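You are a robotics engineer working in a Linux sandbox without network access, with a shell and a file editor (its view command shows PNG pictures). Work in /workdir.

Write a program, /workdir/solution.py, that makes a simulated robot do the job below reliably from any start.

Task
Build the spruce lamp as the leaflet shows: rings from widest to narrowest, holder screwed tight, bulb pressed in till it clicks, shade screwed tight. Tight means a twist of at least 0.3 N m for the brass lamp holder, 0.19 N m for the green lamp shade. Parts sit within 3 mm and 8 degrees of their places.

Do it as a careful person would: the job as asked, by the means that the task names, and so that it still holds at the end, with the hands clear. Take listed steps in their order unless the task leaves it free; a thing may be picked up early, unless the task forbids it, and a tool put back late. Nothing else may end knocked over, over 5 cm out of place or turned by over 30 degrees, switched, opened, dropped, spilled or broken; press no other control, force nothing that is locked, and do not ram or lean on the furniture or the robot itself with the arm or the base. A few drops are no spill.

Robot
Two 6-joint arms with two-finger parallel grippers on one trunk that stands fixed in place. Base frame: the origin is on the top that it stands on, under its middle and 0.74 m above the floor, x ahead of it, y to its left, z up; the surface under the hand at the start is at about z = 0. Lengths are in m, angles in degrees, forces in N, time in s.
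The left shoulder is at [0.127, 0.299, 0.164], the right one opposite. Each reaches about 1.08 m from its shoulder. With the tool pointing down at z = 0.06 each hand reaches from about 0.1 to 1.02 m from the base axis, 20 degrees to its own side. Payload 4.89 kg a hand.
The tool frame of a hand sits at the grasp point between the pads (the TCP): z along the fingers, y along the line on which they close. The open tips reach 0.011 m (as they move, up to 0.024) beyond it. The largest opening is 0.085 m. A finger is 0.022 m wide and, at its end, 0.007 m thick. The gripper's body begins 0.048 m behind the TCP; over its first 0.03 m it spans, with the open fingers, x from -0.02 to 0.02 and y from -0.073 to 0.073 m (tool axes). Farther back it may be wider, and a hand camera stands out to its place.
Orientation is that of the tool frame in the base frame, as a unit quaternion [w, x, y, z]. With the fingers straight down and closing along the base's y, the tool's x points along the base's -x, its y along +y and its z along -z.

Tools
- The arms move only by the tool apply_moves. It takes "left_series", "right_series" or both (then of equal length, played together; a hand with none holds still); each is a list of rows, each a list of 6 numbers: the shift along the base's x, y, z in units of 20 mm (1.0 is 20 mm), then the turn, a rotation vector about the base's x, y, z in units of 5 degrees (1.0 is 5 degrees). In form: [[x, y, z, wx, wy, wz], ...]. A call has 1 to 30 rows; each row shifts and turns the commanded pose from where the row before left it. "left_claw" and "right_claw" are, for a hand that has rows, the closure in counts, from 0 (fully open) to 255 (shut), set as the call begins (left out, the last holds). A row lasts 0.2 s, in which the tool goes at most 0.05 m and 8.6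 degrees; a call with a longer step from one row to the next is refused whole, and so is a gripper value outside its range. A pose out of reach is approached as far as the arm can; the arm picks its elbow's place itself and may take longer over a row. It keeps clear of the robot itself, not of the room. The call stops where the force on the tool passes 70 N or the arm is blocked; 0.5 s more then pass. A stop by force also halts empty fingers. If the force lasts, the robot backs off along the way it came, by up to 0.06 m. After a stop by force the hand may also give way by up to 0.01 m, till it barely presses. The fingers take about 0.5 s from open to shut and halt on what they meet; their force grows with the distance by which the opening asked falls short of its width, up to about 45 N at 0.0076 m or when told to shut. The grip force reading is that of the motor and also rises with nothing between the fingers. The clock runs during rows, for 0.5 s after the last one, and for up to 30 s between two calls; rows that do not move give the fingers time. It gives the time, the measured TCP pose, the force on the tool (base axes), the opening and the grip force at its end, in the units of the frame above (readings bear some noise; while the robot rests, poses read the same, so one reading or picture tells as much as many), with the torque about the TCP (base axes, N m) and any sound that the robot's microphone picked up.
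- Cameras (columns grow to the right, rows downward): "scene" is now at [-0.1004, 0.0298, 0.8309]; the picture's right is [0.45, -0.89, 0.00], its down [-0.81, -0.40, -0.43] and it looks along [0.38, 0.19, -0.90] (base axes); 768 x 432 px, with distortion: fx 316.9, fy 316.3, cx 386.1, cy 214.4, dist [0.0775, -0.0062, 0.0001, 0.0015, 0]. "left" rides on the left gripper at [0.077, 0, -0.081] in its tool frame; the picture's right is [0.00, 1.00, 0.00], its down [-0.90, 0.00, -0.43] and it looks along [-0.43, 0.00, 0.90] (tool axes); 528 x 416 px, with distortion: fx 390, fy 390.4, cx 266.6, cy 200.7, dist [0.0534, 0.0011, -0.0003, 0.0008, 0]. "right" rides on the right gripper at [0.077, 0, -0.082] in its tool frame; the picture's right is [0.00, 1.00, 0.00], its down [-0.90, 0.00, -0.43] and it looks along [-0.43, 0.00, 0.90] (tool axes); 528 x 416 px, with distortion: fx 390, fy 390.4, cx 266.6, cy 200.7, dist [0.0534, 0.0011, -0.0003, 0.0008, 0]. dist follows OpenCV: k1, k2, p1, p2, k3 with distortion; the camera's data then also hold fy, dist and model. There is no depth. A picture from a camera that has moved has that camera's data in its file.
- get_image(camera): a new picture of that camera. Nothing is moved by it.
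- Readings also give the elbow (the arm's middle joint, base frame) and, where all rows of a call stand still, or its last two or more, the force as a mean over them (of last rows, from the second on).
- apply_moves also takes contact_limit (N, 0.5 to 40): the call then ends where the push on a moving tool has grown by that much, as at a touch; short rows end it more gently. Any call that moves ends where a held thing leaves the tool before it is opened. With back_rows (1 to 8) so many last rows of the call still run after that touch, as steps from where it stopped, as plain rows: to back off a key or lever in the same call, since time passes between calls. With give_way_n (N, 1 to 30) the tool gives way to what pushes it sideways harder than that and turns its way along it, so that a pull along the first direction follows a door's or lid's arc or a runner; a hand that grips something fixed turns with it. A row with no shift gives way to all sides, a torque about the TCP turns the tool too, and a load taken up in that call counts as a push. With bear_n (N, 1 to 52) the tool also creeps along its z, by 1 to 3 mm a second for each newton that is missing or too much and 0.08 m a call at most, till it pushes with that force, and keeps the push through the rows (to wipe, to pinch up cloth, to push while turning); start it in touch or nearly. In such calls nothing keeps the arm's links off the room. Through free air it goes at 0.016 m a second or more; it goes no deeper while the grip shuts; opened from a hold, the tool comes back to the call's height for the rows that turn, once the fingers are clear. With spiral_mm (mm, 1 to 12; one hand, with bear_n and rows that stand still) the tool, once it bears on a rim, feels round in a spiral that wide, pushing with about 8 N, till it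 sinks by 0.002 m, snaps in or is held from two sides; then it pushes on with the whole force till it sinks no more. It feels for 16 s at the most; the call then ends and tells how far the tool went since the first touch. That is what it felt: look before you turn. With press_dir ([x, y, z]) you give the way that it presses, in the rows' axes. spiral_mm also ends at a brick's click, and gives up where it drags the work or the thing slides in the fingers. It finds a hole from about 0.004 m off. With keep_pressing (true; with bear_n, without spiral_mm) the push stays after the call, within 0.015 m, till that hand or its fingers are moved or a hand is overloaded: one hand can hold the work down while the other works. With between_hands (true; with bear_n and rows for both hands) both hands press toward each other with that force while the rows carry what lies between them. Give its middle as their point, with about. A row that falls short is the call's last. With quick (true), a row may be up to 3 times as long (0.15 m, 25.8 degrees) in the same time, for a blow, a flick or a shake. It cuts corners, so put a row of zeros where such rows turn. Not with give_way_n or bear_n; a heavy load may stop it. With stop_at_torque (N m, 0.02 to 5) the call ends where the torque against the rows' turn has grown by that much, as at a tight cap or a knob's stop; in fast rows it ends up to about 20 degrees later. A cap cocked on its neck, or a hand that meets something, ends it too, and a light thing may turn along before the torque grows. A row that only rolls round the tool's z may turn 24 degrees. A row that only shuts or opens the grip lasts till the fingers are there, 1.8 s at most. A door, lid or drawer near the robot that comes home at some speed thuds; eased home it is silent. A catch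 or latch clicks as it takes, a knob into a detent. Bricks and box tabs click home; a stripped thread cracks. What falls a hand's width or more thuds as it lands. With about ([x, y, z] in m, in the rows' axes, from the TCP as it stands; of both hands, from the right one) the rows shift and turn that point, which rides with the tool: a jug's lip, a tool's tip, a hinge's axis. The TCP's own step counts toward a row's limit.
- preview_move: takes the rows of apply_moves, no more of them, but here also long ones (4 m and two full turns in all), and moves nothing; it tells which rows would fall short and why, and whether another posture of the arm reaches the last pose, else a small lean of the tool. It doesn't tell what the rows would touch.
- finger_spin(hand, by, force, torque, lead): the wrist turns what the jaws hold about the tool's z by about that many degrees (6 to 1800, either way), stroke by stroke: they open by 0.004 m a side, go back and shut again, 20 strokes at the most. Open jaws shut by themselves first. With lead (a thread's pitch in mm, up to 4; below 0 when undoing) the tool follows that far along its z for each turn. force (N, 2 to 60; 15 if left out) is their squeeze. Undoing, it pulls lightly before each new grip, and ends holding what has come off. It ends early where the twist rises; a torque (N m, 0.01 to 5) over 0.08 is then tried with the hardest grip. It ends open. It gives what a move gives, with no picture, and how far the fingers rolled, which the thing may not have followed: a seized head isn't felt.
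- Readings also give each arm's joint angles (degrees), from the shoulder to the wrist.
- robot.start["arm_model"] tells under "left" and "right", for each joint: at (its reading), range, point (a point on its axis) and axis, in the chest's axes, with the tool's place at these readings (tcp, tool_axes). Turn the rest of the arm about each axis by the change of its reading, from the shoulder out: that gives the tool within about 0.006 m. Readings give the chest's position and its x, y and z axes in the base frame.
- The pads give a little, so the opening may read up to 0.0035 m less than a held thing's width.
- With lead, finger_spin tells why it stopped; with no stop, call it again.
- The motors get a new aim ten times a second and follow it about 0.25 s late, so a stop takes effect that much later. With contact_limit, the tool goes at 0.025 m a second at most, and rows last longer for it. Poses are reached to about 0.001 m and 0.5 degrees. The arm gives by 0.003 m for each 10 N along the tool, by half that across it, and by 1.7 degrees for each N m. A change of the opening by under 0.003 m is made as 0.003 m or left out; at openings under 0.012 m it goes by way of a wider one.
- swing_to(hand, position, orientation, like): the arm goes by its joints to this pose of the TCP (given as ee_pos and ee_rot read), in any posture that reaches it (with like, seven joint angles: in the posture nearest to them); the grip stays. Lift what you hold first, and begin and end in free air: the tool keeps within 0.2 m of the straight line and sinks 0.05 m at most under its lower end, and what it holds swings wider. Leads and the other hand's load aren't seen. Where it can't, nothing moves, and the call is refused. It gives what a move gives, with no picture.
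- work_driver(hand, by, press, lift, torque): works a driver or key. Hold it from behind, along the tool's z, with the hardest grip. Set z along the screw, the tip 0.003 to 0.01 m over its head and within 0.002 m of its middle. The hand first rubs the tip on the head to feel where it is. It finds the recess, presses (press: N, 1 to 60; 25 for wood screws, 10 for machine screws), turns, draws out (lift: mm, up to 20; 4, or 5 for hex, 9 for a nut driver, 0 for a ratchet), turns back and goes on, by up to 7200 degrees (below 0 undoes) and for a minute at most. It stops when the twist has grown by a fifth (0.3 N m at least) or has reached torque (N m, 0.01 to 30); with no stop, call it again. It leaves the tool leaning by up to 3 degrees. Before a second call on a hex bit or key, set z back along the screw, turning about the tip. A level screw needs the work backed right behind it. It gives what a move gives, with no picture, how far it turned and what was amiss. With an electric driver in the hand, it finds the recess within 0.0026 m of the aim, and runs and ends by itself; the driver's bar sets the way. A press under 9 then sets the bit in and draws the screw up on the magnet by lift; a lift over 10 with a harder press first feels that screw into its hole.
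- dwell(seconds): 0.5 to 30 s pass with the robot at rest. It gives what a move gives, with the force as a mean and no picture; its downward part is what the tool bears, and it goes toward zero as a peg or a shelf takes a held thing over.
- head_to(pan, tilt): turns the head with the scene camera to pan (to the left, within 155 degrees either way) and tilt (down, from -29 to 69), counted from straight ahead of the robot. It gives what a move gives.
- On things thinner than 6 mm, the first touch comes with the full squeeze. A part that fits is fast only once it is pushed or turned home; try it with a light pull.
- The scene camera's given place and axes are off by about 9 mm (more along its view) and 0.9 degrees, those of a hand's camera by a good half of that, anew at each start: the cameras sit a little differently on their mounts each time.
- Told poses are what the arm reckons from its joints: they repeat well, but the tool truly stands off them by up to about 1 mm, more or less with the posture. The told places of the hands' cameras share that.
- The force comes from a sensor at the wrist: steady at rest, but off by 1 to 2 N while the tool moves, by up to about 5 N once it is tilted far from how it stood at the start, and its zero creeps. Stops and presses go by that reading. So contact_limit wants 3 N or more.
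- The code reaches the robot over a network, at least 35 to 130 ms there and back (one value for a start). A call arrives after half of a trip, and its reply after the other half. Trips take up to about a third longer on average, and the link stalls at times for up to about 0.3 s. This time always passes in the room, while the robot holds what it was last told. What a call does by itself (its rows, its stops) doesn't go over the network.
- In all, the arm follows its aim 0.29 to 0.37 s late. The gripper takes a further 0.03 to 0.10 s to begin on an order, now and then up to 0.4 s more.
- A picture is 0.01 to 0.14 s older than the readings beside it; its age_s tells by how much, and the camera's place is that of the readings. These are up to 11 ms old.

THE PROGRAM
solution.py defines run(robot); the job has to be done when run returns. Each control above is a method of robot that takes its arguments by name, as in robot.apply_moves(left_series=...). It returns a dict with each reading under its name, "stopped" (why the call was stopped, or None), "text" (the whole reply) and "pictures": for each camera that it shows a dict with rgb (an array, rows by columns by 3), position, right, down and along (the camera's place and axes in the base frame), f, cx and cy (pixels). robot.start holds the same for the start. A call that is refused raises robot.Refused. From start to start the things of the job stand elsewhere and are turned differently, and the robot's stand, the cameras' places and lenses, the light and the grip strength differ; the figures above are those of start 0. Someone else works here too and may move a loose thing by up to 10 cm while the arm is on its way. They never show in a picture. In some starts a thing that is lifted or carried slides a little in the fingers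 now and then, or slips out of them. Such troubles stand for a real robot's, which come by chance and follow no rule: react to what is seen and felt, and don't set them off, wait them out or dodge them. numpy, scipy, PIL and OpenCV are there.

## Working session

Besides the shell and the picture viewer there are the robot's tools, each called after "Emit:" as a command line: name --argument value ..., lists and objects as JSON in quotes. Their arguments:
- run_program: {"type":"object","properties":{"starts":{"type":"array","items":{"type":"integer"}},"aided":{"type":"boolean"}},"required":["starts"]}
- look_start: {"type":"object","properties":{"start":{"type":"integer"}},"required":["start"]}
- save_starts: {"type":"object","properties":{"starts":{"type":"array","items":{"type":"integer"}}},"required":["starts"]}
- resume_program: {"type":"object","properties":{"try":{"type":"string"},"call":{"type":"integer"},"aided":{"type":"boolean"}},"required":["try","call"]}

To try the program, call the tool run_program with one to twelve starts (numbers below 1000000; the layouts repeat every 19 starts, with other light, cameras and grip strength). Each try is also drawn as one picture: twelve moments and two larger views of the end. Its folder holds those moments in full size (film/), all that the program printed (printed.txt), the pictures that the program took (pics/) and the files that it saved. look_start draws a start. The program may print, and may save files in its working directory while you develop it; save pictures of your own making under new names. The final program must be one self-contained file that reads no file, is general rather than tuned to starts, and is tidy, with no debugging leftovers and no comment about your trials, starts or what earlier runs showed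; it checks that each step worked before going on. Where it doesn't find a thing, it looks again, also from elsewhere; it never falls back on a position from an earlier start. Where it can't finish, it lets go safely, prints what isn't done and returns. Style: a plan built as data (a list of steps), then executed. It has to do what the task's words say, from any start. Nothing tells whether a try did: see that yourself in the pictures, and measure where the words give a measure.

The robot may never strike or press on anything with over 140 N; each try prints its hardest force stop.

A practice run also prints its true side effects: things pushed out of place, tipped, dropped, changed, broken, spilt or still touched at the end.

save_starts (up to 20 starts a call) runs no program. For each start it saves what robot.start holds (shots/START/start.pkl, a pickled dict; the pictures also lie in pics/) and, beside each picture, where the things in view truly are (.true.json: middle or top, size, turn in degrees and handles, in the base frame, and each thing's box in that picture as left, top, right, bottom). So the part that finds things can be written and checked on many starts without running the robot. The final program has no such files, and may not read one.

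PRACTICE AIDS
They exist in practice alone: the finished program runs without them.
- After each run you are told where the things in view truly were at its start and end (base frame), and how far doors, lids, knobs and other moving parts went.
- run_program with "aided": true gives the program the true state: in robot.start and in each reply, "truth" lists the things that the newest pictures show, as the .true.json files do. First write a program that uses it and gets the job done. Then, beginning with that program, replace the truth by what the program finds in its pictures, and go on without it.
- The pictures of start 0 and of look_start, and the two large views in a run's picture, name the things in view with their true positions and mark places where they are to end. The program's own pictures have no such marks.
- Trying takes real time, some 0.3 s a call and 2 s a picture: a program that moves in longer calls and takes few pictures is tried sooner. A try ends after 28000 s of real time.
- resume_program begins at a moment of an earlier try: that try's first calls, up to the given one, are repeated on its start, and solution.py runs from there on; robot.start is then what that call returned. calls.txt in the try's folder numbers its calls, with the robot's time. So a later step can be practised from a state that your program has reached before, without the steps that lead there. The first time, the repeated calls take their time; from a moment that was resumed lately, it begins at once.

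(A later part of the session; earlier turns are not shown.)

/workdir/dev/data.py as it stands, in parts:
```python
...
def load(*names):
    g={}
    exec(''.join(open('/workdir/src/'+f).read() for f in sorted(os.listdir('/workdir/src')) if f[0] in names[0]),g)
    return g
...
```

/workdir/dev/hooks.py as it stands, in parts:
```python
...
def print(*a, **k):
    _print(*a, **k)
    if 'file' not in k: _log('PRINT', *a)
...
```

```bash
cd /workdir && f(){ cut -c1-190 runs/015_start$1/log.txt | grep -v 'sight_lamp\|stack_top\|lower_onto'; }; echo == 8; f 8 | grep -B6 -A14 'PRINT' | head -45; echo == 10; f 10 | head -75
```

```text
== 8
 171.3 measure_grip #29 ring 5 in hand [-0.1  0.1 18.5] [-0.2 -0.3] tilt 0.6 score 0.55 err [1.3 0.1 0.1] true tilt 0
 173.1 measure_grip #30 ring 5 in hand [ 0.   0.3 18.2] [-0.3  0.1] tilt 0.3 score 0.69 err [ 0.5  0.1 -0.3] true tilt 0
 174.7 measure_grip #31 ring 5 in hand [-0.1  0.3 19. ] [-0.3 -0.4] tilt 0.4 score 0.74 err [ 0.8  0.4 -0.3] true tilt 0
 184.7 grasp_for_mounting left ring 6 lean 15 in hand [-0.  0. 19.] [56.4  0. ] spare 16
 197.1 send set_opening ['left_claw']   p [625.8 326.2  35.1] roll 110 F [-0.1 -0.1  3.4] Tz -0.02 w 0.0268
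 198.8 measure_grip #34 ring 6 in hand [-0.7  0.5 22.3] [57.3 -0.8] tilt 86.7 score 0.62 err [ 0.1 -0.3  0.2] true tilt 88
 204.3 PRINT put ring 6 on the post: the ring 6 is not seen in the fingers
 241.2 survey #43 fault [-0.4  3.1  9.1] 
         ring 6 tilt 0.0 score 0.79 err [0.5 0.3 0. ] true tilt 0
         holder tilt 0.0 score 0.63 err [ 0.5  0.  -0. ] true tilt 0
         bulb tilt 89.6 score 0.77 err [ 1.1 -0.3  0.3] true tilt 90
         shade tilt 0.0 score 0.71 err [ 0.4 -0.8 -0. ] true tilt 0
 241.2 grasp_for_mounting left ring 6 lean 0 in hand [ 0.  0. 19.] [ 0. -0.] spare 16
 259.4 send set_opening ['left_claw']   p [435.4 428.4  39.2] roll 3 F [ 0.3 -0.3  0.9] Tz 0.01 w 0.026
 261.2 measure_grip #45 ring 6 in hand [ 0.1  0.3 18.7] [0.2 0.7] tilt 0.5 score 0.71 err [ 0.1 -0.1  0.1] true tilt 1
 263.2 PRINT put ring 6 on the post: the top of the lamp is not where it was
 299.4 survey #54 fault [-0.8  3.2  8.8] 
         ring 6 tilt 1.5 score 0.78 err [ 0.5  0.3 -0. ] true tilt 0
         holder tilt 0.0 score 0.65 err [ 0.4  0.1 -0. ] true tilt 0
         bulb tilt 89.6 score 0.78 err [ 1.  -0.5  0.6] true tilt 90
         shade tilt 0.0 score 0.72 err [ 0.3 -0.9  0. ] true tilt 0
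 299.4 grasp_for_mounting none
 299.4 grasp_for_moving left ring 6 lean 1 in hand [ 0. -0. 19.] [-0.  0.] spare 16
 322.5 send set_opening ['left_claw']   p [421.7 369.2  39.2] roll -3 F [0.7 0.4 1.1] Tz -0.02 w 0.0264
 324.2 measure_grip #56 ring 6 in hand [-0.8  0.1 19.3] [0.5 1.5] tilt 0.8 score 0.60 err [-0.2  0.3  0.3] true tilt 0
 357.0 survey #64 fault [-0.6  3.9  8.8] 
         ring 6 tilt 0.0 score 0.70 err [ 0.3 -0.2  0. ] true tilt 0
         holder tilt 0.0 score 0.64 err [ 0.4  0.1 -0. ] true tilt 0
         bulb tilt 89.2 score 0.76 err [ 1.2 -0.4  0.4] true tilt 90
         shade tilt 0.0 score 0.69 err [ 0.3 -0.8  0. ] true tilt 0
--
         holder tilt 0.0 score 0.64 err [ 0.4  0.3 -0. ] true tilt 0
         bulb tilt 90.0 score 0.77 err [ 1.1 -0.4  0.5] true tilt 90
         shade tilt 0.0 score 0.70 err [ 0.5 -0.9 -0. ] true tilt 0
 413.6 grasp_for_mounting left ring 6 lean 0 in hand [-0.  0. 19.] [-0.  0.] spare 16
 431.0 send set_opening ['left_claw']   p [424.4 398.1  39.8] roll 0 F [0.5 0.5 1.4] Tz 0.01 w 0.026
 432.8 measure_grip #76 ring 6 in hand [-0.6  0.3 20.3] [-0.   0.9] tilt 0.8 score 0.66 err [ 0.2  0.5 -0. ] true tilt 0
 434.9 PRINT put ring 6 on the post: the top of the lamp is not where it was
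 470.9 survey #85 fault [-0.8  3.6  9.1] 
         ring 6 tilt 0.0 score 0.74 err [ 0.4 -0.6  0. ] true tilt 0
         holder tilt 0.0 score 0.63 err [ 0.4  0.1 -0. ] true tilt 0
         bulb tilt 89.6 score 0.77 err [ 1.  -0.4  0.4] true tilt 90
         shade tilt 0.0 score 0.70 err [ 0.3 -0.9  0. ] true tilt 0
 470.9 grasp_for_mounting left ring 6 lean 0 in hand [ 0. -0. 19.] [0. 0.] spare 16
 486.9 send set_opening ['left_claw']   p [422.5 372.1  39. ] roll 1 F [0.5 0.  1.5] Tz 0.02 w 0.026
== 10
  31.4 survey #7 fault [ 0.1  1.9 -1.1] 
         ring 1 tilt 18.1 score 0.85 err [-0.3 -0.  -0. ] true tilt 17
         ring 2 tilt 0.0 score 0.80 err [-1.5 -0.5  0. ] true tilt 0
         ring 3 tilt 0.0 score 0.78 err [-0.9 -0.6  0. ] true tilt 0
         ring 4 tilt 24.1 score 0.81 err [-0.4  0.3 -0. ] true tilt 23
         ring 5 tilt 87.7 score 0.70 err [-0.7 -0.   0.8] true tilt 90
         ring 6 tilt 0.0 score 0.81 err [-0.7 -0.3  0. ] true tilt 0
         holder tilt 0.0 score 0.75 err [-0.9 -0.1  0. ] true tilt 0
         bulb tilt 90.9 score 0.79 err [-0.3 -0.1 -0.2] true tilt 90
         shade tilt 0.0 score 0.68 err [-0.9 -0.5  0. ] true tilt 0
  31.4 grasp_for_mounting left ring 1 lean 11 in hand [ 0.  -0.  12.3] [ 9.9 -0. ] spare 16
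  49.0 PRINT put ring 1 on the post: a part is no longer where it was seen
  77.8 survey #16 fault [ 0.8  2.2 -0.4] 
         ring 1 tilt 0.0 score 0.73 err [-0.7 -0.2 -0. ] true tilt 0
         ring 2 tilt 0.0 score 0.78 err [-0.9 -0.5  0. ] true tilt 0
         ring 3 tilt 0.0 score 0.78 err [-0.9 -0.7 -0. ] true tilt 0
         ring 4 tilt 24.5 score 0.80 err [-0.3  0.1 -0.5] true tilt 23
         ring 5 tilt 87.9 score 0.71 err [-0.4 -0.2  0.6] true tilt 90
         ring 6 tilt 0.0 score 0.82 err [-0.6 -0.7 -0. ] true tilt 0
         holder tilt 0.0 score 0.73 err [-0.7 -0.1  0. ] true tilt 0
         bulb tilt 91.1 score 0.78 err [-0.3 -0.1  0.1] true tilt 90
         shade tilt 0.0 score 0.71 err [-0.6 -0.3  0. ] true tilt 0
  77.8 grasp_for_mounting left ring 1 lean 0 in hand [ 0.   0.  14.3] [-0.  0.] spare 16
 102.1 send set_opening ['left_claw']   p [355.2 493.6  23.1] roll 76 F [ 0.7 -0.2 -0.3] Tz 0.01 w 0.0589
 103.9 measure_grip #18 ring 1 in hand [-0.4  0.8 15.5] [-0.5  0.2] tilt 0.7 score 0.75 err [-0.9  0.3  0.1] true tilt 0
 106.8 measure_grip #19 ring 1 in hand [-0.5  0.8 15.9] [-0.6  0.1] tilt 0.3 score 0.76 err [-0.7  0.3 -0.6] true tilt 1
 108.6 measure_grip #20 ring 1 in hand [-0.7  0.6 15.9] [-0.8  0.1] tilt 0.4 score 0.75 err [-0.2  0.3 -0.8] true tilt 1
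 120.3 grasp_for_mounting left ring 2 lean 10 in hand [-3.   0.  15.6] [ 9.9 -0. ] spare 16
 132.3 send set_opening ['left_claw']   p [196.7 209.6  35.9] roll -3 F [0.6 0.2 0.2] Tz 0.04 w 0.0519
 134.3 measure_grip #23 ring 2 in hand [-3.5  0.5 15.5] [9.6 0.6] tilt 0.6 score 0.67 err [-0.3  0.1  0.6] true tilt 0
 138.1 measure_grip #24 ring 2 in hand [-3.5  0.5 16.1] [9.1 0.7] tilt 0.5 score 0.57 err [-0.4  0.5 -0.8] true tilt 1
 139.9 measure_grip #25 ring 2 in hand [-3.6  0.6 16. ] [9.4 0.5] tilt 0.4 score 0.55 err [ 0.3  0.4 -0.6] true tilt 1
 151.8 grasp_for_mounting left ring 3 lean 0 in hand [ 0.  -0.  16.8] [0. 0.] spare 16
 163.0 send set_opening ['left_claw']   p [593.  372.5  37. ] roll -5 F [0.9 0.4 0.4] Tz 0.02 w 0.0456
 164.8 measure_grip #28 ring 3 in hand [-0.2  0.2 16.8] [-0.8  0.4] tilt 1.1 score 0.73 err [ 0.  -0.1 -0.1] true tilt 0
 167.7 measure_grip #29 ring 3 in hand [-0.4  0.3 16.8] [-1.2  0.4] tilt 0.3 score 0.72 err [-0.4  0.7  0.4] true tilt 1
 169.5 measure_grip #30 ring 3 in hand [-0.4  0.5 17. ] [-1.   0.6] tilt 0.3 score 0.77 err [-0.5  0.3  0.2] true tilt 1
 181.2 grasp_for_mounting left ring 4 lean 24 in hand [ 0.   0.  17.7] [-0. -0.] spare 16
 192.7 send set_opening ['left_claw']   p [616.4 467.5  31.1] roll 3 F [1.6 0.1 1.1] Tz -0.05 w 0.0382
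 194.4 measure_grip #33 ring 4 in hand [-1.4  0.4 17.6] [0.1 0.3] tilt 24.5 score 0.70 err [-0.3 -0.1 -0.2] true tilt 23
 197.7 measure_grip #34 ring 4 in hand [-1.4  0.7 17.2] [0.3 0.4] tilt 0.2 score 0.61 err [ 0.3  0.2 -0. ] true tilt 1
 199.5 measure_grip #35 ring 4 in hand [-1.5  0.5 17.2] [ 0.7 -0. ] tilt 0.7 score 0.78 err [0.3 0.3 0.3] true tilt 1
 211.1 grasp_for_mounting none
 211.1 grasp_for_moving right ring 5 lean 8 in hand [-0.   0.  13.4] [-56.4  -0. ] spare 16
 238.8 send set_opening ['right_claw']   p [165.6 306.8  31. ] roll -55 F [-0.9 -0.3  0.6] Tz 0.0 w 0.032
 289.7 survey #44 fault [ 0.6  2.2 -0.7] 
         ring 5 tilt 0.0 score 0.77 err [-0.2 -0.   0. ] true tilt 0
         ring 6 tilt 0.0 score 0.80 err [-0.6 -0.5 -0. ] true tilt 0
         holder tilt 0.0 score 0.71 err [-0.8 -0.1  0. ] true tilt 0
         bulb tilt 91.3 score 0.78 err [-0.4 -0.   0.1] true tilt 90
         shade tilt 0.0 score 0.73 err [-0.7 -0.5  0. ] true tilt 0
 289.7 grasp_for_mounting none
 289.7 grasp_for_moving left ring 5 lean 0 in hand [-0.   0.  18.4] [-0. -0.] spare 16
 313.6 send set_opening ['left_claw']   p [436.2 414.6  38.3] roll 7 F [0.2 0.3 0.3] Tz 0.01 w 0.0331
 315.6 measure_grip #46 ring 5 in hand [ 0.2  0.5 17.6] [-0.2  0.1] tilt 0.5 score 0.68 err [-0.3 -0.3  1. ] true tilt 0
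 351.2 survey #54 fault [ 0.3  2.  -0.9] 
         ring 5 tilt 0.0 score 0.80 err [-0.6 -0.6  0. ] true tilt 0
         ring 6 tilt 0.0 score 0.79 err [-0.7 -0.4  0. ] true tilt 0
         holder tilt 0.0 score 0.72 err [-0.7 -0.2  0. ] true tilt 0
         bulb tilt 91.2 score 0.77 err [-0.5 -0.1  0.3] true tilt 90
         shade tilt 0.0 score 0.71 err [-0.7 -0.6  0. ] true tilt 0
 351.2 grasp_for_mounting none
 351.2 grasp_for_moving left ring 5 lean 0 in hand [ 0.   0.  18.4] [-0. -0.] spare 16
 373.4 send set_opening ['left_claw']   p [425.8 413.1  38.2] roll -4 F [0.3 0.  0.7] Tz 0.03 w 0.032
 375.4 measure_grip #56 ring 5 in hand [ 0.1  0.4 17.1] [-0.1  1. ] tilt 1.1 score 0.72 err [-0.4  0.1  1. ] true tilt 0
 410.2 survey #64 fault [ 0.6  2.1 -0.9] 
         ring 5 tilt 0.0 score 0.81 err [-0.  -0.6  0. ] true tilt 0
         ring 6 tilt 0.0 score 0.79 err [-0.3 -0.5  0. ] true tilt 0
         holder tilt 0.0 score 0.71 err [-0.8 -0.2 -0. ] true tilt 0
         bulb tilt 91.1 score 0.79 err [-0.3 -0.2  0.2] true tilt 90
         shade tilt 0.0 score 0.71 err [-0.7 -0.4  0. ] true tilt 0
 410.2 grasp_for_mounting none
 410.2 grasp_for_moving left ring 5 lean 0 in hand [ 0.   0.  18.4] [-0.  0.] spare 16
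 432.7 send set_opening ['left_claw']   p [422.6 384.   38.2] roll 5 F [0. 0. 0.] Tz 0.02 w 0.0328
 434.7 measure_grip #66 ring 5 in hand [-0.5  0.3 17.6] [0.  0.4] tilt 0.5 score 0.72 err [-1.1 -0.4  1. ] true tilt 0
```

```bash
cd /workdir && f(){ cut -c1-200 runs/015_start$1/log.txt | grep -v 'stack_top\|lower_onto\|measure_grip'; }; f 5 | head -90 | grep -v '^         \(holder\|bulb\|shade\)'
```

```text
  32.7 sight_lamp #7 0.66 post [-0. -0.]
  32.7 survey #7 fault [-0.9  1.1 -3.5] 
         ring 1 tilt 0.0 score 0.67 err [-0.3  0.3  0. ] true tilt 0
         ring 2 tilt 0.0 score 0.59 err [-0.2 -0.   0. ] true tilt 0
         ring 3 tilt 0.0 score 0.63 err [0.2 0.1 0. ] true tilt 0
         ring 4 tilt 24.9 score 0.73 err [ 0.4 -0.   0.3] true tilt 25
         ring 5 tilt 0.0 score 0.63 err [-0.  -0.1  0. ] true tilt 0
         ring 6 tilt 84.6 score 0.64 err [ 0.2 -0.3  1.5] true tilt 90
  32.7 grasp_for_mounting left ring 1 lean 0 in hand [ 0.  -0.  14.3] [ 0. -0.] spare 16
  56.0 send set_opening ['left_claw']   p [371.9 379.3  36.1] roll -5 F [-0.5 -0.3  3.4] Tz 0.0 w 0.0
  56.0 PRINT put ring 1 on the post: the fingers closed to 0.0000 m, which is not the ring 1's width
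  87.2 sight_lamp #16 0.65 post [-0.3  0. ]
  87.2 survey #16 fault [-0.8  0.7 -3.1] 
         ring 1 tilt 0.0 score 0.66 err [ 0.1 -0.4  0. ] true tilt 0
         ring 2 tilt 0.0 score 0.60 err [-0.3 -0.3  0. ] true tilt 0
         ring 3 tilt 0.0 score 0.64 err [-0.  -0.2  0. ] true tilt 0
         ring 4 tilt 24.6 score 0.73 err [ 0.4 -0.5 -0.1] true tilt 25
         ring 5 tilt 0.0 score 0.64 err [0.7 0.4 0. ] true tilt 0
         ring 6 tilt 84.6 score 0.64 err [ 0.6 -0.4  1.3] true tilt 90
  87.2 grasp_for_mounting left ring 1 lean 0 in hand [ 0.   0.  14.3] [-0. -0.] spare 16
 109.8 send set_opening ['left_claw']   p [425.  354.5  34.5] roll 27 F [0.4 0.1 0.3] Tz 0.01 w 0.058
 113.8 sight_lamp #19 0.79 post [-0.9  0.4]
 126.8 grasp_for_mounting left ring 2 lean 0 in hand [ 0.   0.  15.6] [ 0. -0.] spare 16
 137.8 send set_opening ['left_claw']   p [ 23.2 144.9  36.3] roll 6 F [ 0.8 -0.5  0.5] Tz 0.0 w 0.0519
 144.1 sight_lamp #24 0.77 post [-0.5  0.3]
 157.5 grasp_for_mounting left ring 3 lean 0 in hand [ 0.   0.  16.8] [-0.  0.] spare 16
 168.5 send set_opening ['left_claw']   p [529.  458.8  36.8] roll -0 F [ 0.1 -0.9  0.7] Tz 0.0 w 0.0461
 173.5 sight_lamp #29 0.73 post [-0.4  0.5]
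 186.9 grasp_for_mounting none
 186.9 grasp_for_moving right ring 4 lean 15 in hand [ 0.   0.  17.7] [-28.6  -0. ] spare 16
 209.4 send follow ['contact_limit'] the pose is out of reach  p [177.1 358.2  88.5] roll -46 F [-0.6  0.3 -0.2] Tz -0.03 w 0.056
 209.4 PRINT put ring 4 on the post: the right hand stopped on its way: the pose is out of reach
 251.8 sight_lamp #39 0.00 post [-177.8   -7.9]
 251.8 survey #39 fault [-0.7  0.8 -3.4] 
         ring 4 tilt 24.3 score 0.73 err [ 0.4 -0.5  0.3] true tilt 25
         ring 5 tilt 3.9 score 0.66 err [ 0.2 -0.4  1. ] true tilt 0
         ring 6 tilt 85.4 score 0.60 err [ 0.4 -0.5  1.3] true tilt 90
 251.8 grasp_for_mounting left ring 4 lean 36 in hand [-6.   0.  17.7] [49.6 -0. ] spare 16
 266.5 send follow ['contact_limit'] stopped in row 3 (left hand): the force on the tool changed   p [223.5 342.8  97.6] roll -28 F [ 1.6 -1.9  0.4] Tz -0.04 w 0.056
 266.5 PRINT put ring 4 on the post: the left hand stopped on its way: stopped in row 3 (left hand): the force on the tool changed by as much as was asked; the commanded pose now lies on the row's lin
 296.6 sight_lamp #48 0.01 post [-224.6 -268.7]
 296.6 survey #48 fault [-0.8  1.3 -3.4] 
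         ring 4 tilt 26.2 score 0.72 err [ 0.2 -0.   0.2] true tilt 25
         ring 5 tilt 3.7 score 0.66 err [ 0.4 -0.3  1. ] true tilt 0
         ring 6 tilt 86.0 score 0.65 err [ 0.6 -0.6  2.3] true tilt 90
 296.6 grasp_for_mounting none
 296.6 grasp_for_moving right ring 4 lean 8 in hand [-0.   0.  17.7] [-19.6  -0. ] spare 10
 319.6 PRINT put ring 4 on the post: the right hand has no free way to [0.2 0.4 0.1]
 352.7 sight_lamp #56 0.03 post [-226.2 -268.4]
 352.7 survey #56 fault [-0.9  1.  -3.3] 
         ring 4 tilt 26.4 score 0.72 err [ 0.4 -0.  -0.2] true tilt 25
         ring 5 tilt 0.0 score 0.62 err [ 0.7 -0.2  0. ] true tilt 0
         ring 6 tilt 85.1 score 0.61 err [ 0.5 -0.2  1.3] true tilt 90
 352.7 grasp_for_mounting none
 352.7 grasp_for_moving right ring 4 lean 24 in hand [ 6.  -0.  17.7] [-43.9  -0. ] spare 16
 384.9 send follow ['contact_limit'] stopped in row 11 (right hand): the force on the tool change  p [199.5 364.8  70.7] roll -77 F [ 2.  -0.7  1.5] Tz 0.07 w 0.056
 384.9 PRINT put ring 4 on the post: the right hand stopped on its way: stopped in row 11 (right hand): the force on the tool changed by as much as was asked; the commanded pose now lies on the row's 
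 426.1 sight_lamp #64 0.02 post [-225.7 -267.9]
 426.1 survey #64 fault [-1.   0.6 -2.9] 
         ring 4 tilt 27.6 score 0.74 err [ 0.2 -1.3  0. ] true tilt 25
         ring 5 tilt 4.0 score 0.66 err [ 0.4 -0.7  0.6] true tilt 0
         ring 6 tilt 85.4 score 0.63 err [ 0.5 -0.7  1.3] true tilt 90
 426.1 grasp_for_mounting none
 426.1 grasp_for_moving left ring 4 lean 32 in hand [-6.   0.  17.7] [49.6 -0. ] spare 16
 445.8 send follow ['contact_limit'] stopped in row 5 (left hand): the force on the tool changed   p [218.2 351.1  91.5] roll -30 F [ 1.7 -1.7  0.3] Tz -0.03 w 0.056
 445.8 PRINT put ring 4 on the post: the left hand stopped on its way: stopped in row 5 (left hand): the force on the tool changed by as much as was asked; the commanded pose now lies on the row's lin
 475.7 sight_lamp #73 0.03 post [-226.2 -268.6]
 475.7 survey #73 fault [-0.9  1.  -3.5] 
         ring 4 tilt 27.0 score 0.73 err [-0.  -1.   0.1] true tilt 25
         ring 5 tilt 4.8 score 0.65 err [ 0.4 -0.1  0.7] true tilt 0
         ring 6 tilt 85.0 score 0.63 err [ 0.5 -0.5  1.4] true tilt 90
```

```bash
cd /workdir && grep -l "slipped\|left the tool" runs/01[45]*/log.txt; cat runs/015_start{0,3,7,11}/printed.txt | cut -c1-200; echo; awk '/grasp_for_mounting left holder/{f=1} f' runs/015_start7/log.txt | cut -c1-170 | sed "s/\['bear_n', 'stop_at_torque'\]//; s/stopped in row//"; python - <<'E'
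import pickle,numpy as np
E=pickle.load(open('runs/015_start5/views.pkl','rb'))
for i in (7,8,9): print(i,E[i]['by'],E[i]['truth'].get('ring 1'), E[i]['loose'].get('ring 1'))
E
```

```text
The lamp is built.
The lamp is built.
The lamp is built.
The lamp is built.

 242.3 grasp_for_mounting left holder lean 0 in hand [ 0.   0.  11.6] [ 0. -0.] spare 16
 252.2 send set_opening ['left_claw']   p [371.8 214.5  36.6] roll -39 F [-0.8  0.1  0.5] Tz 0.02 w 0.0388
 254.2 measure_grip #39 holder in hand [-2.1 -0.  12. ] [-1.   0.4] tilt 1.0 score 0.77 err [ 0.6 -1.7 -1.1] true tilt 0
 256.2 sight_lamp #40 0.81 post [-0.6  0.7]
 256.2 measure_grip #40 holder in hand [-2.1 -0.  12. ] [-1.   0.6] tilt 0.3 score 0.70 err [ 0.9 -1.7 -1. ] true tilt 1
 258.0 measure_grip #41 holder in hand [-1.9 -0.  12.4] [-0.8  0.5] tilt 0.1 score 0.67 err [ 1.2 -0.5 -1.9] true tilt 1
 262.2 lower_onto_lamp z 0.1470 F [ 1.3 -1.   0. ]
 266.7 sight_on_lamp #42 holder z 0.1486 tilt 0.2 score 0.83 err [-0.4  0.3  0.6] true tilt 0
 269.2 sight_on_lamp #43 holder z 0.1484 tilt 0.3 score 0.83 err [-0.3  0.3  0.4] true tilt 0
 272.3 twist_on_hand 0.000 roll -23 z 0.2275
 288.9 send turn_stroke    p [277.5 258.5 156.7] roll -165 F [-0.5  0.3  3.2] Tz 0.05 w 0.0395
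 304.1 send turn_stroke    p [277.2 258.6 154.8] roll -165 F [ 1.7 -3.6  3.3] Tz 0.05 w 0.0395
 319.8 send turn_stroke    p [277.2 258.7 154.4] roll -165 F [-0.7 -3.9  1.2] Tz 0.03 w 0.0395
 331.5 send turn_stroke   7 (left hand): the torque grew by the amount   p [277.6 258.7 155.7] roll 96 F [-0.2  0.1  1.2] Tz -0.
 349.2 twist_on_hand 0.348 roll 52 z 0.1557
 354.1 twist_on_hand 0.342 roll 46 z 0.1556
 358.0 twist_on_hand 0.565 roll 43 z 0.1557
 360.7 sight_on_lamp #44 holder z 0.1436 tilt 0.3 score 0.79 err [ 0.5  0.5 -0.4] true tilt 0
 360.7 grasp_for_mounting left bulb lean 10 in hand [-4.9  0.  20.3] [56.4 -0. ] spare 16
 370.7 send set_opening ['left_claw']   p [256.8  35.   40.7] roll 64 F [0.  0.3 1.5] Tz 0.01 w 0.0171
 372.4 measure_grip #46 bulb in hand [-5.8 -0.1 20.9] [56.5 -0.3] tilt 90.0 score 0.57 err [-0.6 -0.5  0. ] true tilt 90
 378.6 measure_grip #47 bulb in hand [-6.3 -0.1 21.1] [56.5 -0.6] tilt 0.7 score 0.37 err [0.  0.1 0.5] true tilt 0
 382.6 lower_onto_lamp z 0.1719 F [-2.  -2.6  3.7]
 392.2 send press_till_click []  snap p [297.4 253.4 179.8] roll -1 F [ 2.8 -4.6 29. ] Tz -0.26 w 0.0171
 399.7 sight_on_lamp #48 bulb z 0.1712 tilt 0.3 score 0.51 err [-0.2 -0.1  1.2] true tilt 0
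 399.7 grasp_for_mounting left shade lean 11 in hand [ 7.7 -0.  15.1] [-36.8   0. ] spare 16
 410.7 send set_opening ['left_claw']   p [348.9  32.6  47.6] roll -16 F [-0.4 -0.6  0.7] Tz 0.0 w 0.054
 412.5 measure_grip #50 shade in hand [ 6.3 -0.1 15.9] [-36.8  -0.3] tilt 50.7 score 0.64 err [ 0.6 -0.3 -0.9] true tilt 50
 416.5 sight_lamp #51 0.59 post [0.1 0.4]
 416.5 measure_grip #51 shade in hand [ 6.4  0.2 15.6] [-36.8  -0.3] tilt 0.3 score 0.50 err [0.6 0.1 0.2] true tilt 1
 418.3 measure_grip #52 shade in hand [ 6.4  0.1 15.5] [-36.8  -0.2] tilt 0.3 score 0.45 err [1.  0.8 0.5] true tilt 0
 424.4 send follow ['contact_limit']  17 (left hand): the force on the tool changed  p [272.8 256.6 196. ] roll 41 F [-0.1  2.5  4.7] Tz -0.04 w 0.054
 424.4 lower_onto_lamp z 0.1800 F [-0.1  2.5  4.7]
 429.6 sight_on_lamp #53 shade z 0.1798 tilt 0.1 score 0.78 err [0.4 0.2 0.8] true tilt 0
 432.1 sight_on_lamp #54 shade z 0.1799 tilt 0.0 score 0.79 err [0.5 0.2 0.9] true tilt 0
 435.3 twist_on_hand -0.007 roll 22 z 0.2736
 452.9 send turn_stroke    p [277.1 258.2 192.8] roll -165 F [-0.3 -0.1  0.4] Tz 0.06 w 0.0555
 470.9 send turn_stroke    p [276.9 258.3 192.9] roll -165 F [0.3 0.  0.9] Tz 0.05 w 0.0555
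 481.0 send turn_stroke   4 (left hand): the torque grew by the amount   p [277.  258.5 195.4] roll 126 F [0.5 0.3 0.3] Tz -0.14
 487.9 twist_on_hand 0.215 roll 115 z 0.1953
 491.8 twist_on_hand 0.225 roll 112 z 0.1953
 495.8 twist_on_hand 0.233 roll 109 z 0.1953
 499.7 twist_on_hand 0.245 roll 106 z 0.1952
 503.7 twist_on_hand 0.255 roll 103 z 0.1952
 507.6 twist_on_hand 0.342 roll 100 z 0.1952
 510.3 sight_on_lamp #55 shade z 0.1739 tilt 0.2 score 0.79 err [0.4 0.4 0.9] true tilt 0
 519.8 PRINT The lamp is built.
7 tour {'name': 'porcelain scale ring', 'centre': [0.372, 0.379, 0.02], 'size': [0.059, 0.059, 0.016], 'yaw': 138.0, 'tilt': 0, 'foot_top_z': [0.012, 0.028]} None
8 pick {'name': 'porcelain scale ring', 'centre': [0.372, 0.379, 0.02], 'size': [0.059, 0.059, 0.016], 'yaw': 138.0, 'tilt': 0, 'foot_top_z': [0.012, 0.028]} (array([0.37166956, 0.37928494, 0.02002407]), array([-1.43302590e-07, -7.56612203e-08,  1.00000000e+00]))
9 tour {'name': 'porcelain scale ring', 'centre': [0.425, 0.355, 0.02], 'size': [0.059, 0.059, 0.016], 'yaw': 137.0, 'tilt': 0, 'foot_top_z': [0.012, 0.028]} (array([0.37166956, 0.37928494, 0.02002407]), array([-1.43302590e-07, -7.56612203e-08,  1.00000000e+00]))
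```

```bash
cd /workdir && python - <<'E'
import cv2,numpy as np,json
ims=[cv2.resize(cv2.imread(f'shots/{s}/pics/000_scene.png'),(640,360)) for s in (0,5,12,13)]
cv2.imwrite('m.png',np.vstack([np.hstack(ims[:2]),np.hstack(ims[2:])]))
for s in range(19):
    L={}
    for c in ['scene','left','right']:
        for t in json.load(open(f'shots/{s}/pics/000_{c}.true.json'))['things']: L[(t['name'],str(t.get('size')))]=t
    print(s,[(t['name'][:14],np.round(t.get('centre',t.get('top')),2).tolist()) for t in L.values() if not any(w in t['name'] for w in ('ring','holder','bulb','shade'))],[(t['name'].split()[-1],t['size'][0],t['tilt'],t['centre'][2]) for t in L.values() if any(w in t['name'] for w in ('ring','holder','bulb','shade')) and (t['tilt'] not in (0,) and 'bulb' not in t['name'] or t['centre'][2]<0.018 or 'bulb' in t['name'] and t['tilt']!=90)])
E
```

```text
0 [('lamp leaflet', [0.5, 0.06, 0.13]), ('lamp work boar', [0.3, 0.24, 0.01]), ('lamp foot', [0.28, 0.26, 0.08])] []
1 [('lamp foot', [0.34, 0.29, 0.08]), ('lamp work boar', [0.36, 0.27, 0.01]), ('lamp leaflet', [0.57, 0.06, 0.13])] [('ring', 0.052, 18, 0.016), ('holder', 0.04, 0, 0.014)]
2 [('lamp leaflet', [0.47, 0.03, 0.13]), ('lamp foot', [0.25, 0.27, 0.08]), ('lamp work boar', [0.27, 0.25, 0.01])] [('ring', 0.046, 19, 0.015), ('holder', 0.04, 21, 0.02)]
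3 [('lamp leaflet', [0.45, -0.02, 0.13]), ('lamp work boar', [0.3, 0.24, 0.01]), ('lamp foot', [0.28, 0.26, 0.08])] [('holder', 0.04, 23, 0.021)]
4 [('lamp leaflet', [0.52, 0.02, 0.13]), ('lamp foot', [0.29, 0.23, 0.08]), ('lamp work boar', [0.31, 0.21, 0.01]), ('water jug', [0.78, 0.89, 0.17])] [('bulb', 0.018, 90, 0.009)]
5 [('lamp leaflet', [0.57, 0.18, 0.13]), ('lamp work boar', [0.3, 0.29, 0.01]), ('lamp foot', [0.27, 0.31, 0.08])] [('ring', 0.04, 25, 0.016), ('ring', 0.027, 90, 0.013)]
6 [('lamp leaflet', [0.48, 0.02, 0.13]), ('lamp work boar', [0.29, 0.25, 0.01]), ('lamp foot', [0.27, 0.27, 0.08])] [('holder', 0.04, 37, 0.023)]
7 [('lamp leaflet', [0.49, 0.01, 0.13]), ('lamp work boar', [0.3, 0.24, 0.01]), ('lamp foot', [0.28, 0.26, 0.08])] [('ring', 0.059, 17, 0.016), ('ring', 0.052, 24, 0.018), ('ring', 0.046, 32, 0.019), ('shade', 0.056, 50, 0.034)]
8 [('lamp leaflet', [0.53, 0.06, 0.13])] [('ring', 0.052, 21, 0.017), ('ring', 0.027, 90, 0.013), ('holder', 0.04, 0, 0.014)]
9 [('lamp leaflet', [0.57, 0.12, 0.13]), ('lamp work boar', [0.31, 0.24, 0.01]), ('lamp foot', [0.29, 0.26, 0.08])] [('ring', 0.059, 21, 0.018), ('ring', 0.052, 21, 0.017), ('ring', 0.04, 29, 0.016)]
10 [('lamp foot', [0.34, 0.3, 0.08]), ('lamp leaflet', [0.54, 0.07, 0.13]), ('lamp work boar', [0.36, 0.28, 0.01])] [('ring', 0.059, 17, 0.016), ('ring', 0.04, 23, 0.015)]
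11 [('lamp leaflet', [0.54, 0.11, 0.13]), ('lamp foot', [0.29, 0.32, 0.08]), ('lamp work boar', [0.31, 0.3, 0.01])] [('ring', 0.059, 21, 0.018), ('holder', 0.04, 0, 0.014)]
12 [('lamp foot', [0.3, 0.26, 0.08]), ('lamp leaflet', [0.52, 0.03, 0.13]), ('lamp work boar', [0.32, 0.24, 0.01])] [('ring', 0.052, 23, 0.018), ('ring', 0.027, 34, 0.014), ('bulb', 0.018, 90, 0.009)]
13 [('lamp leaflet', [0.53, 0.01, 0.13]), ('lamp work boar', [0.35, 0.21, 0.01]), ('lamp foot', [0.33, 0.24, 0.08])] [('ring', 0.046, 25, 0.017)]
14 [('lamp foot', [0.35, 0.31, 0.08]), ('lamp leaflet', [0.5, 0.0, 0.13]), ('lamp work boar', [0.37, 0.28, 0.01])] [('bulb', 0.018, 90, 0.009)]
15 [('lamp leaflet', [0.5, -0.05, 0.13]), ('lamp work boar', [0.33, 0.19, 0.01]), ('lamp foot', [0.31, 0.22, 0.08])] [('ring', 0.059, 19, 0.017), ('ring', 0.04, 22, 0.015), ('ring', 0.027, 34, 0.014), ('shade', 0.056, 71, 0.031)]
16 [('lamp leaflet', [0.57, 0.05, 0.13]), ('lamp work boar', [0.31, 0.22, 0.01]), ('lamp foot', [0.29, 0.24, 0.08])] [('ring', 0.059, 22, 0.019), ('ring', 0.052, 17, 0.015), ('ring', 0.033, 33, 0.016), ('holder', 0.04, 19, 0.02)]
17 [('lamp leaflet', [0.55, 0.0, 0.13])] [('ring', 0.059, 17, 0.016), ('ring', 0.033, 33, 0.016), ('holder', 0.04, 22, 0.02)]
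18 [('lamp leaflet', [0.55, 0.01, 0.13])] [('ring', 0.059, 19, 0.017), ('ring', 0.052, 25, 0.018), ('shade', 0.056, 52, 0.034)]
```

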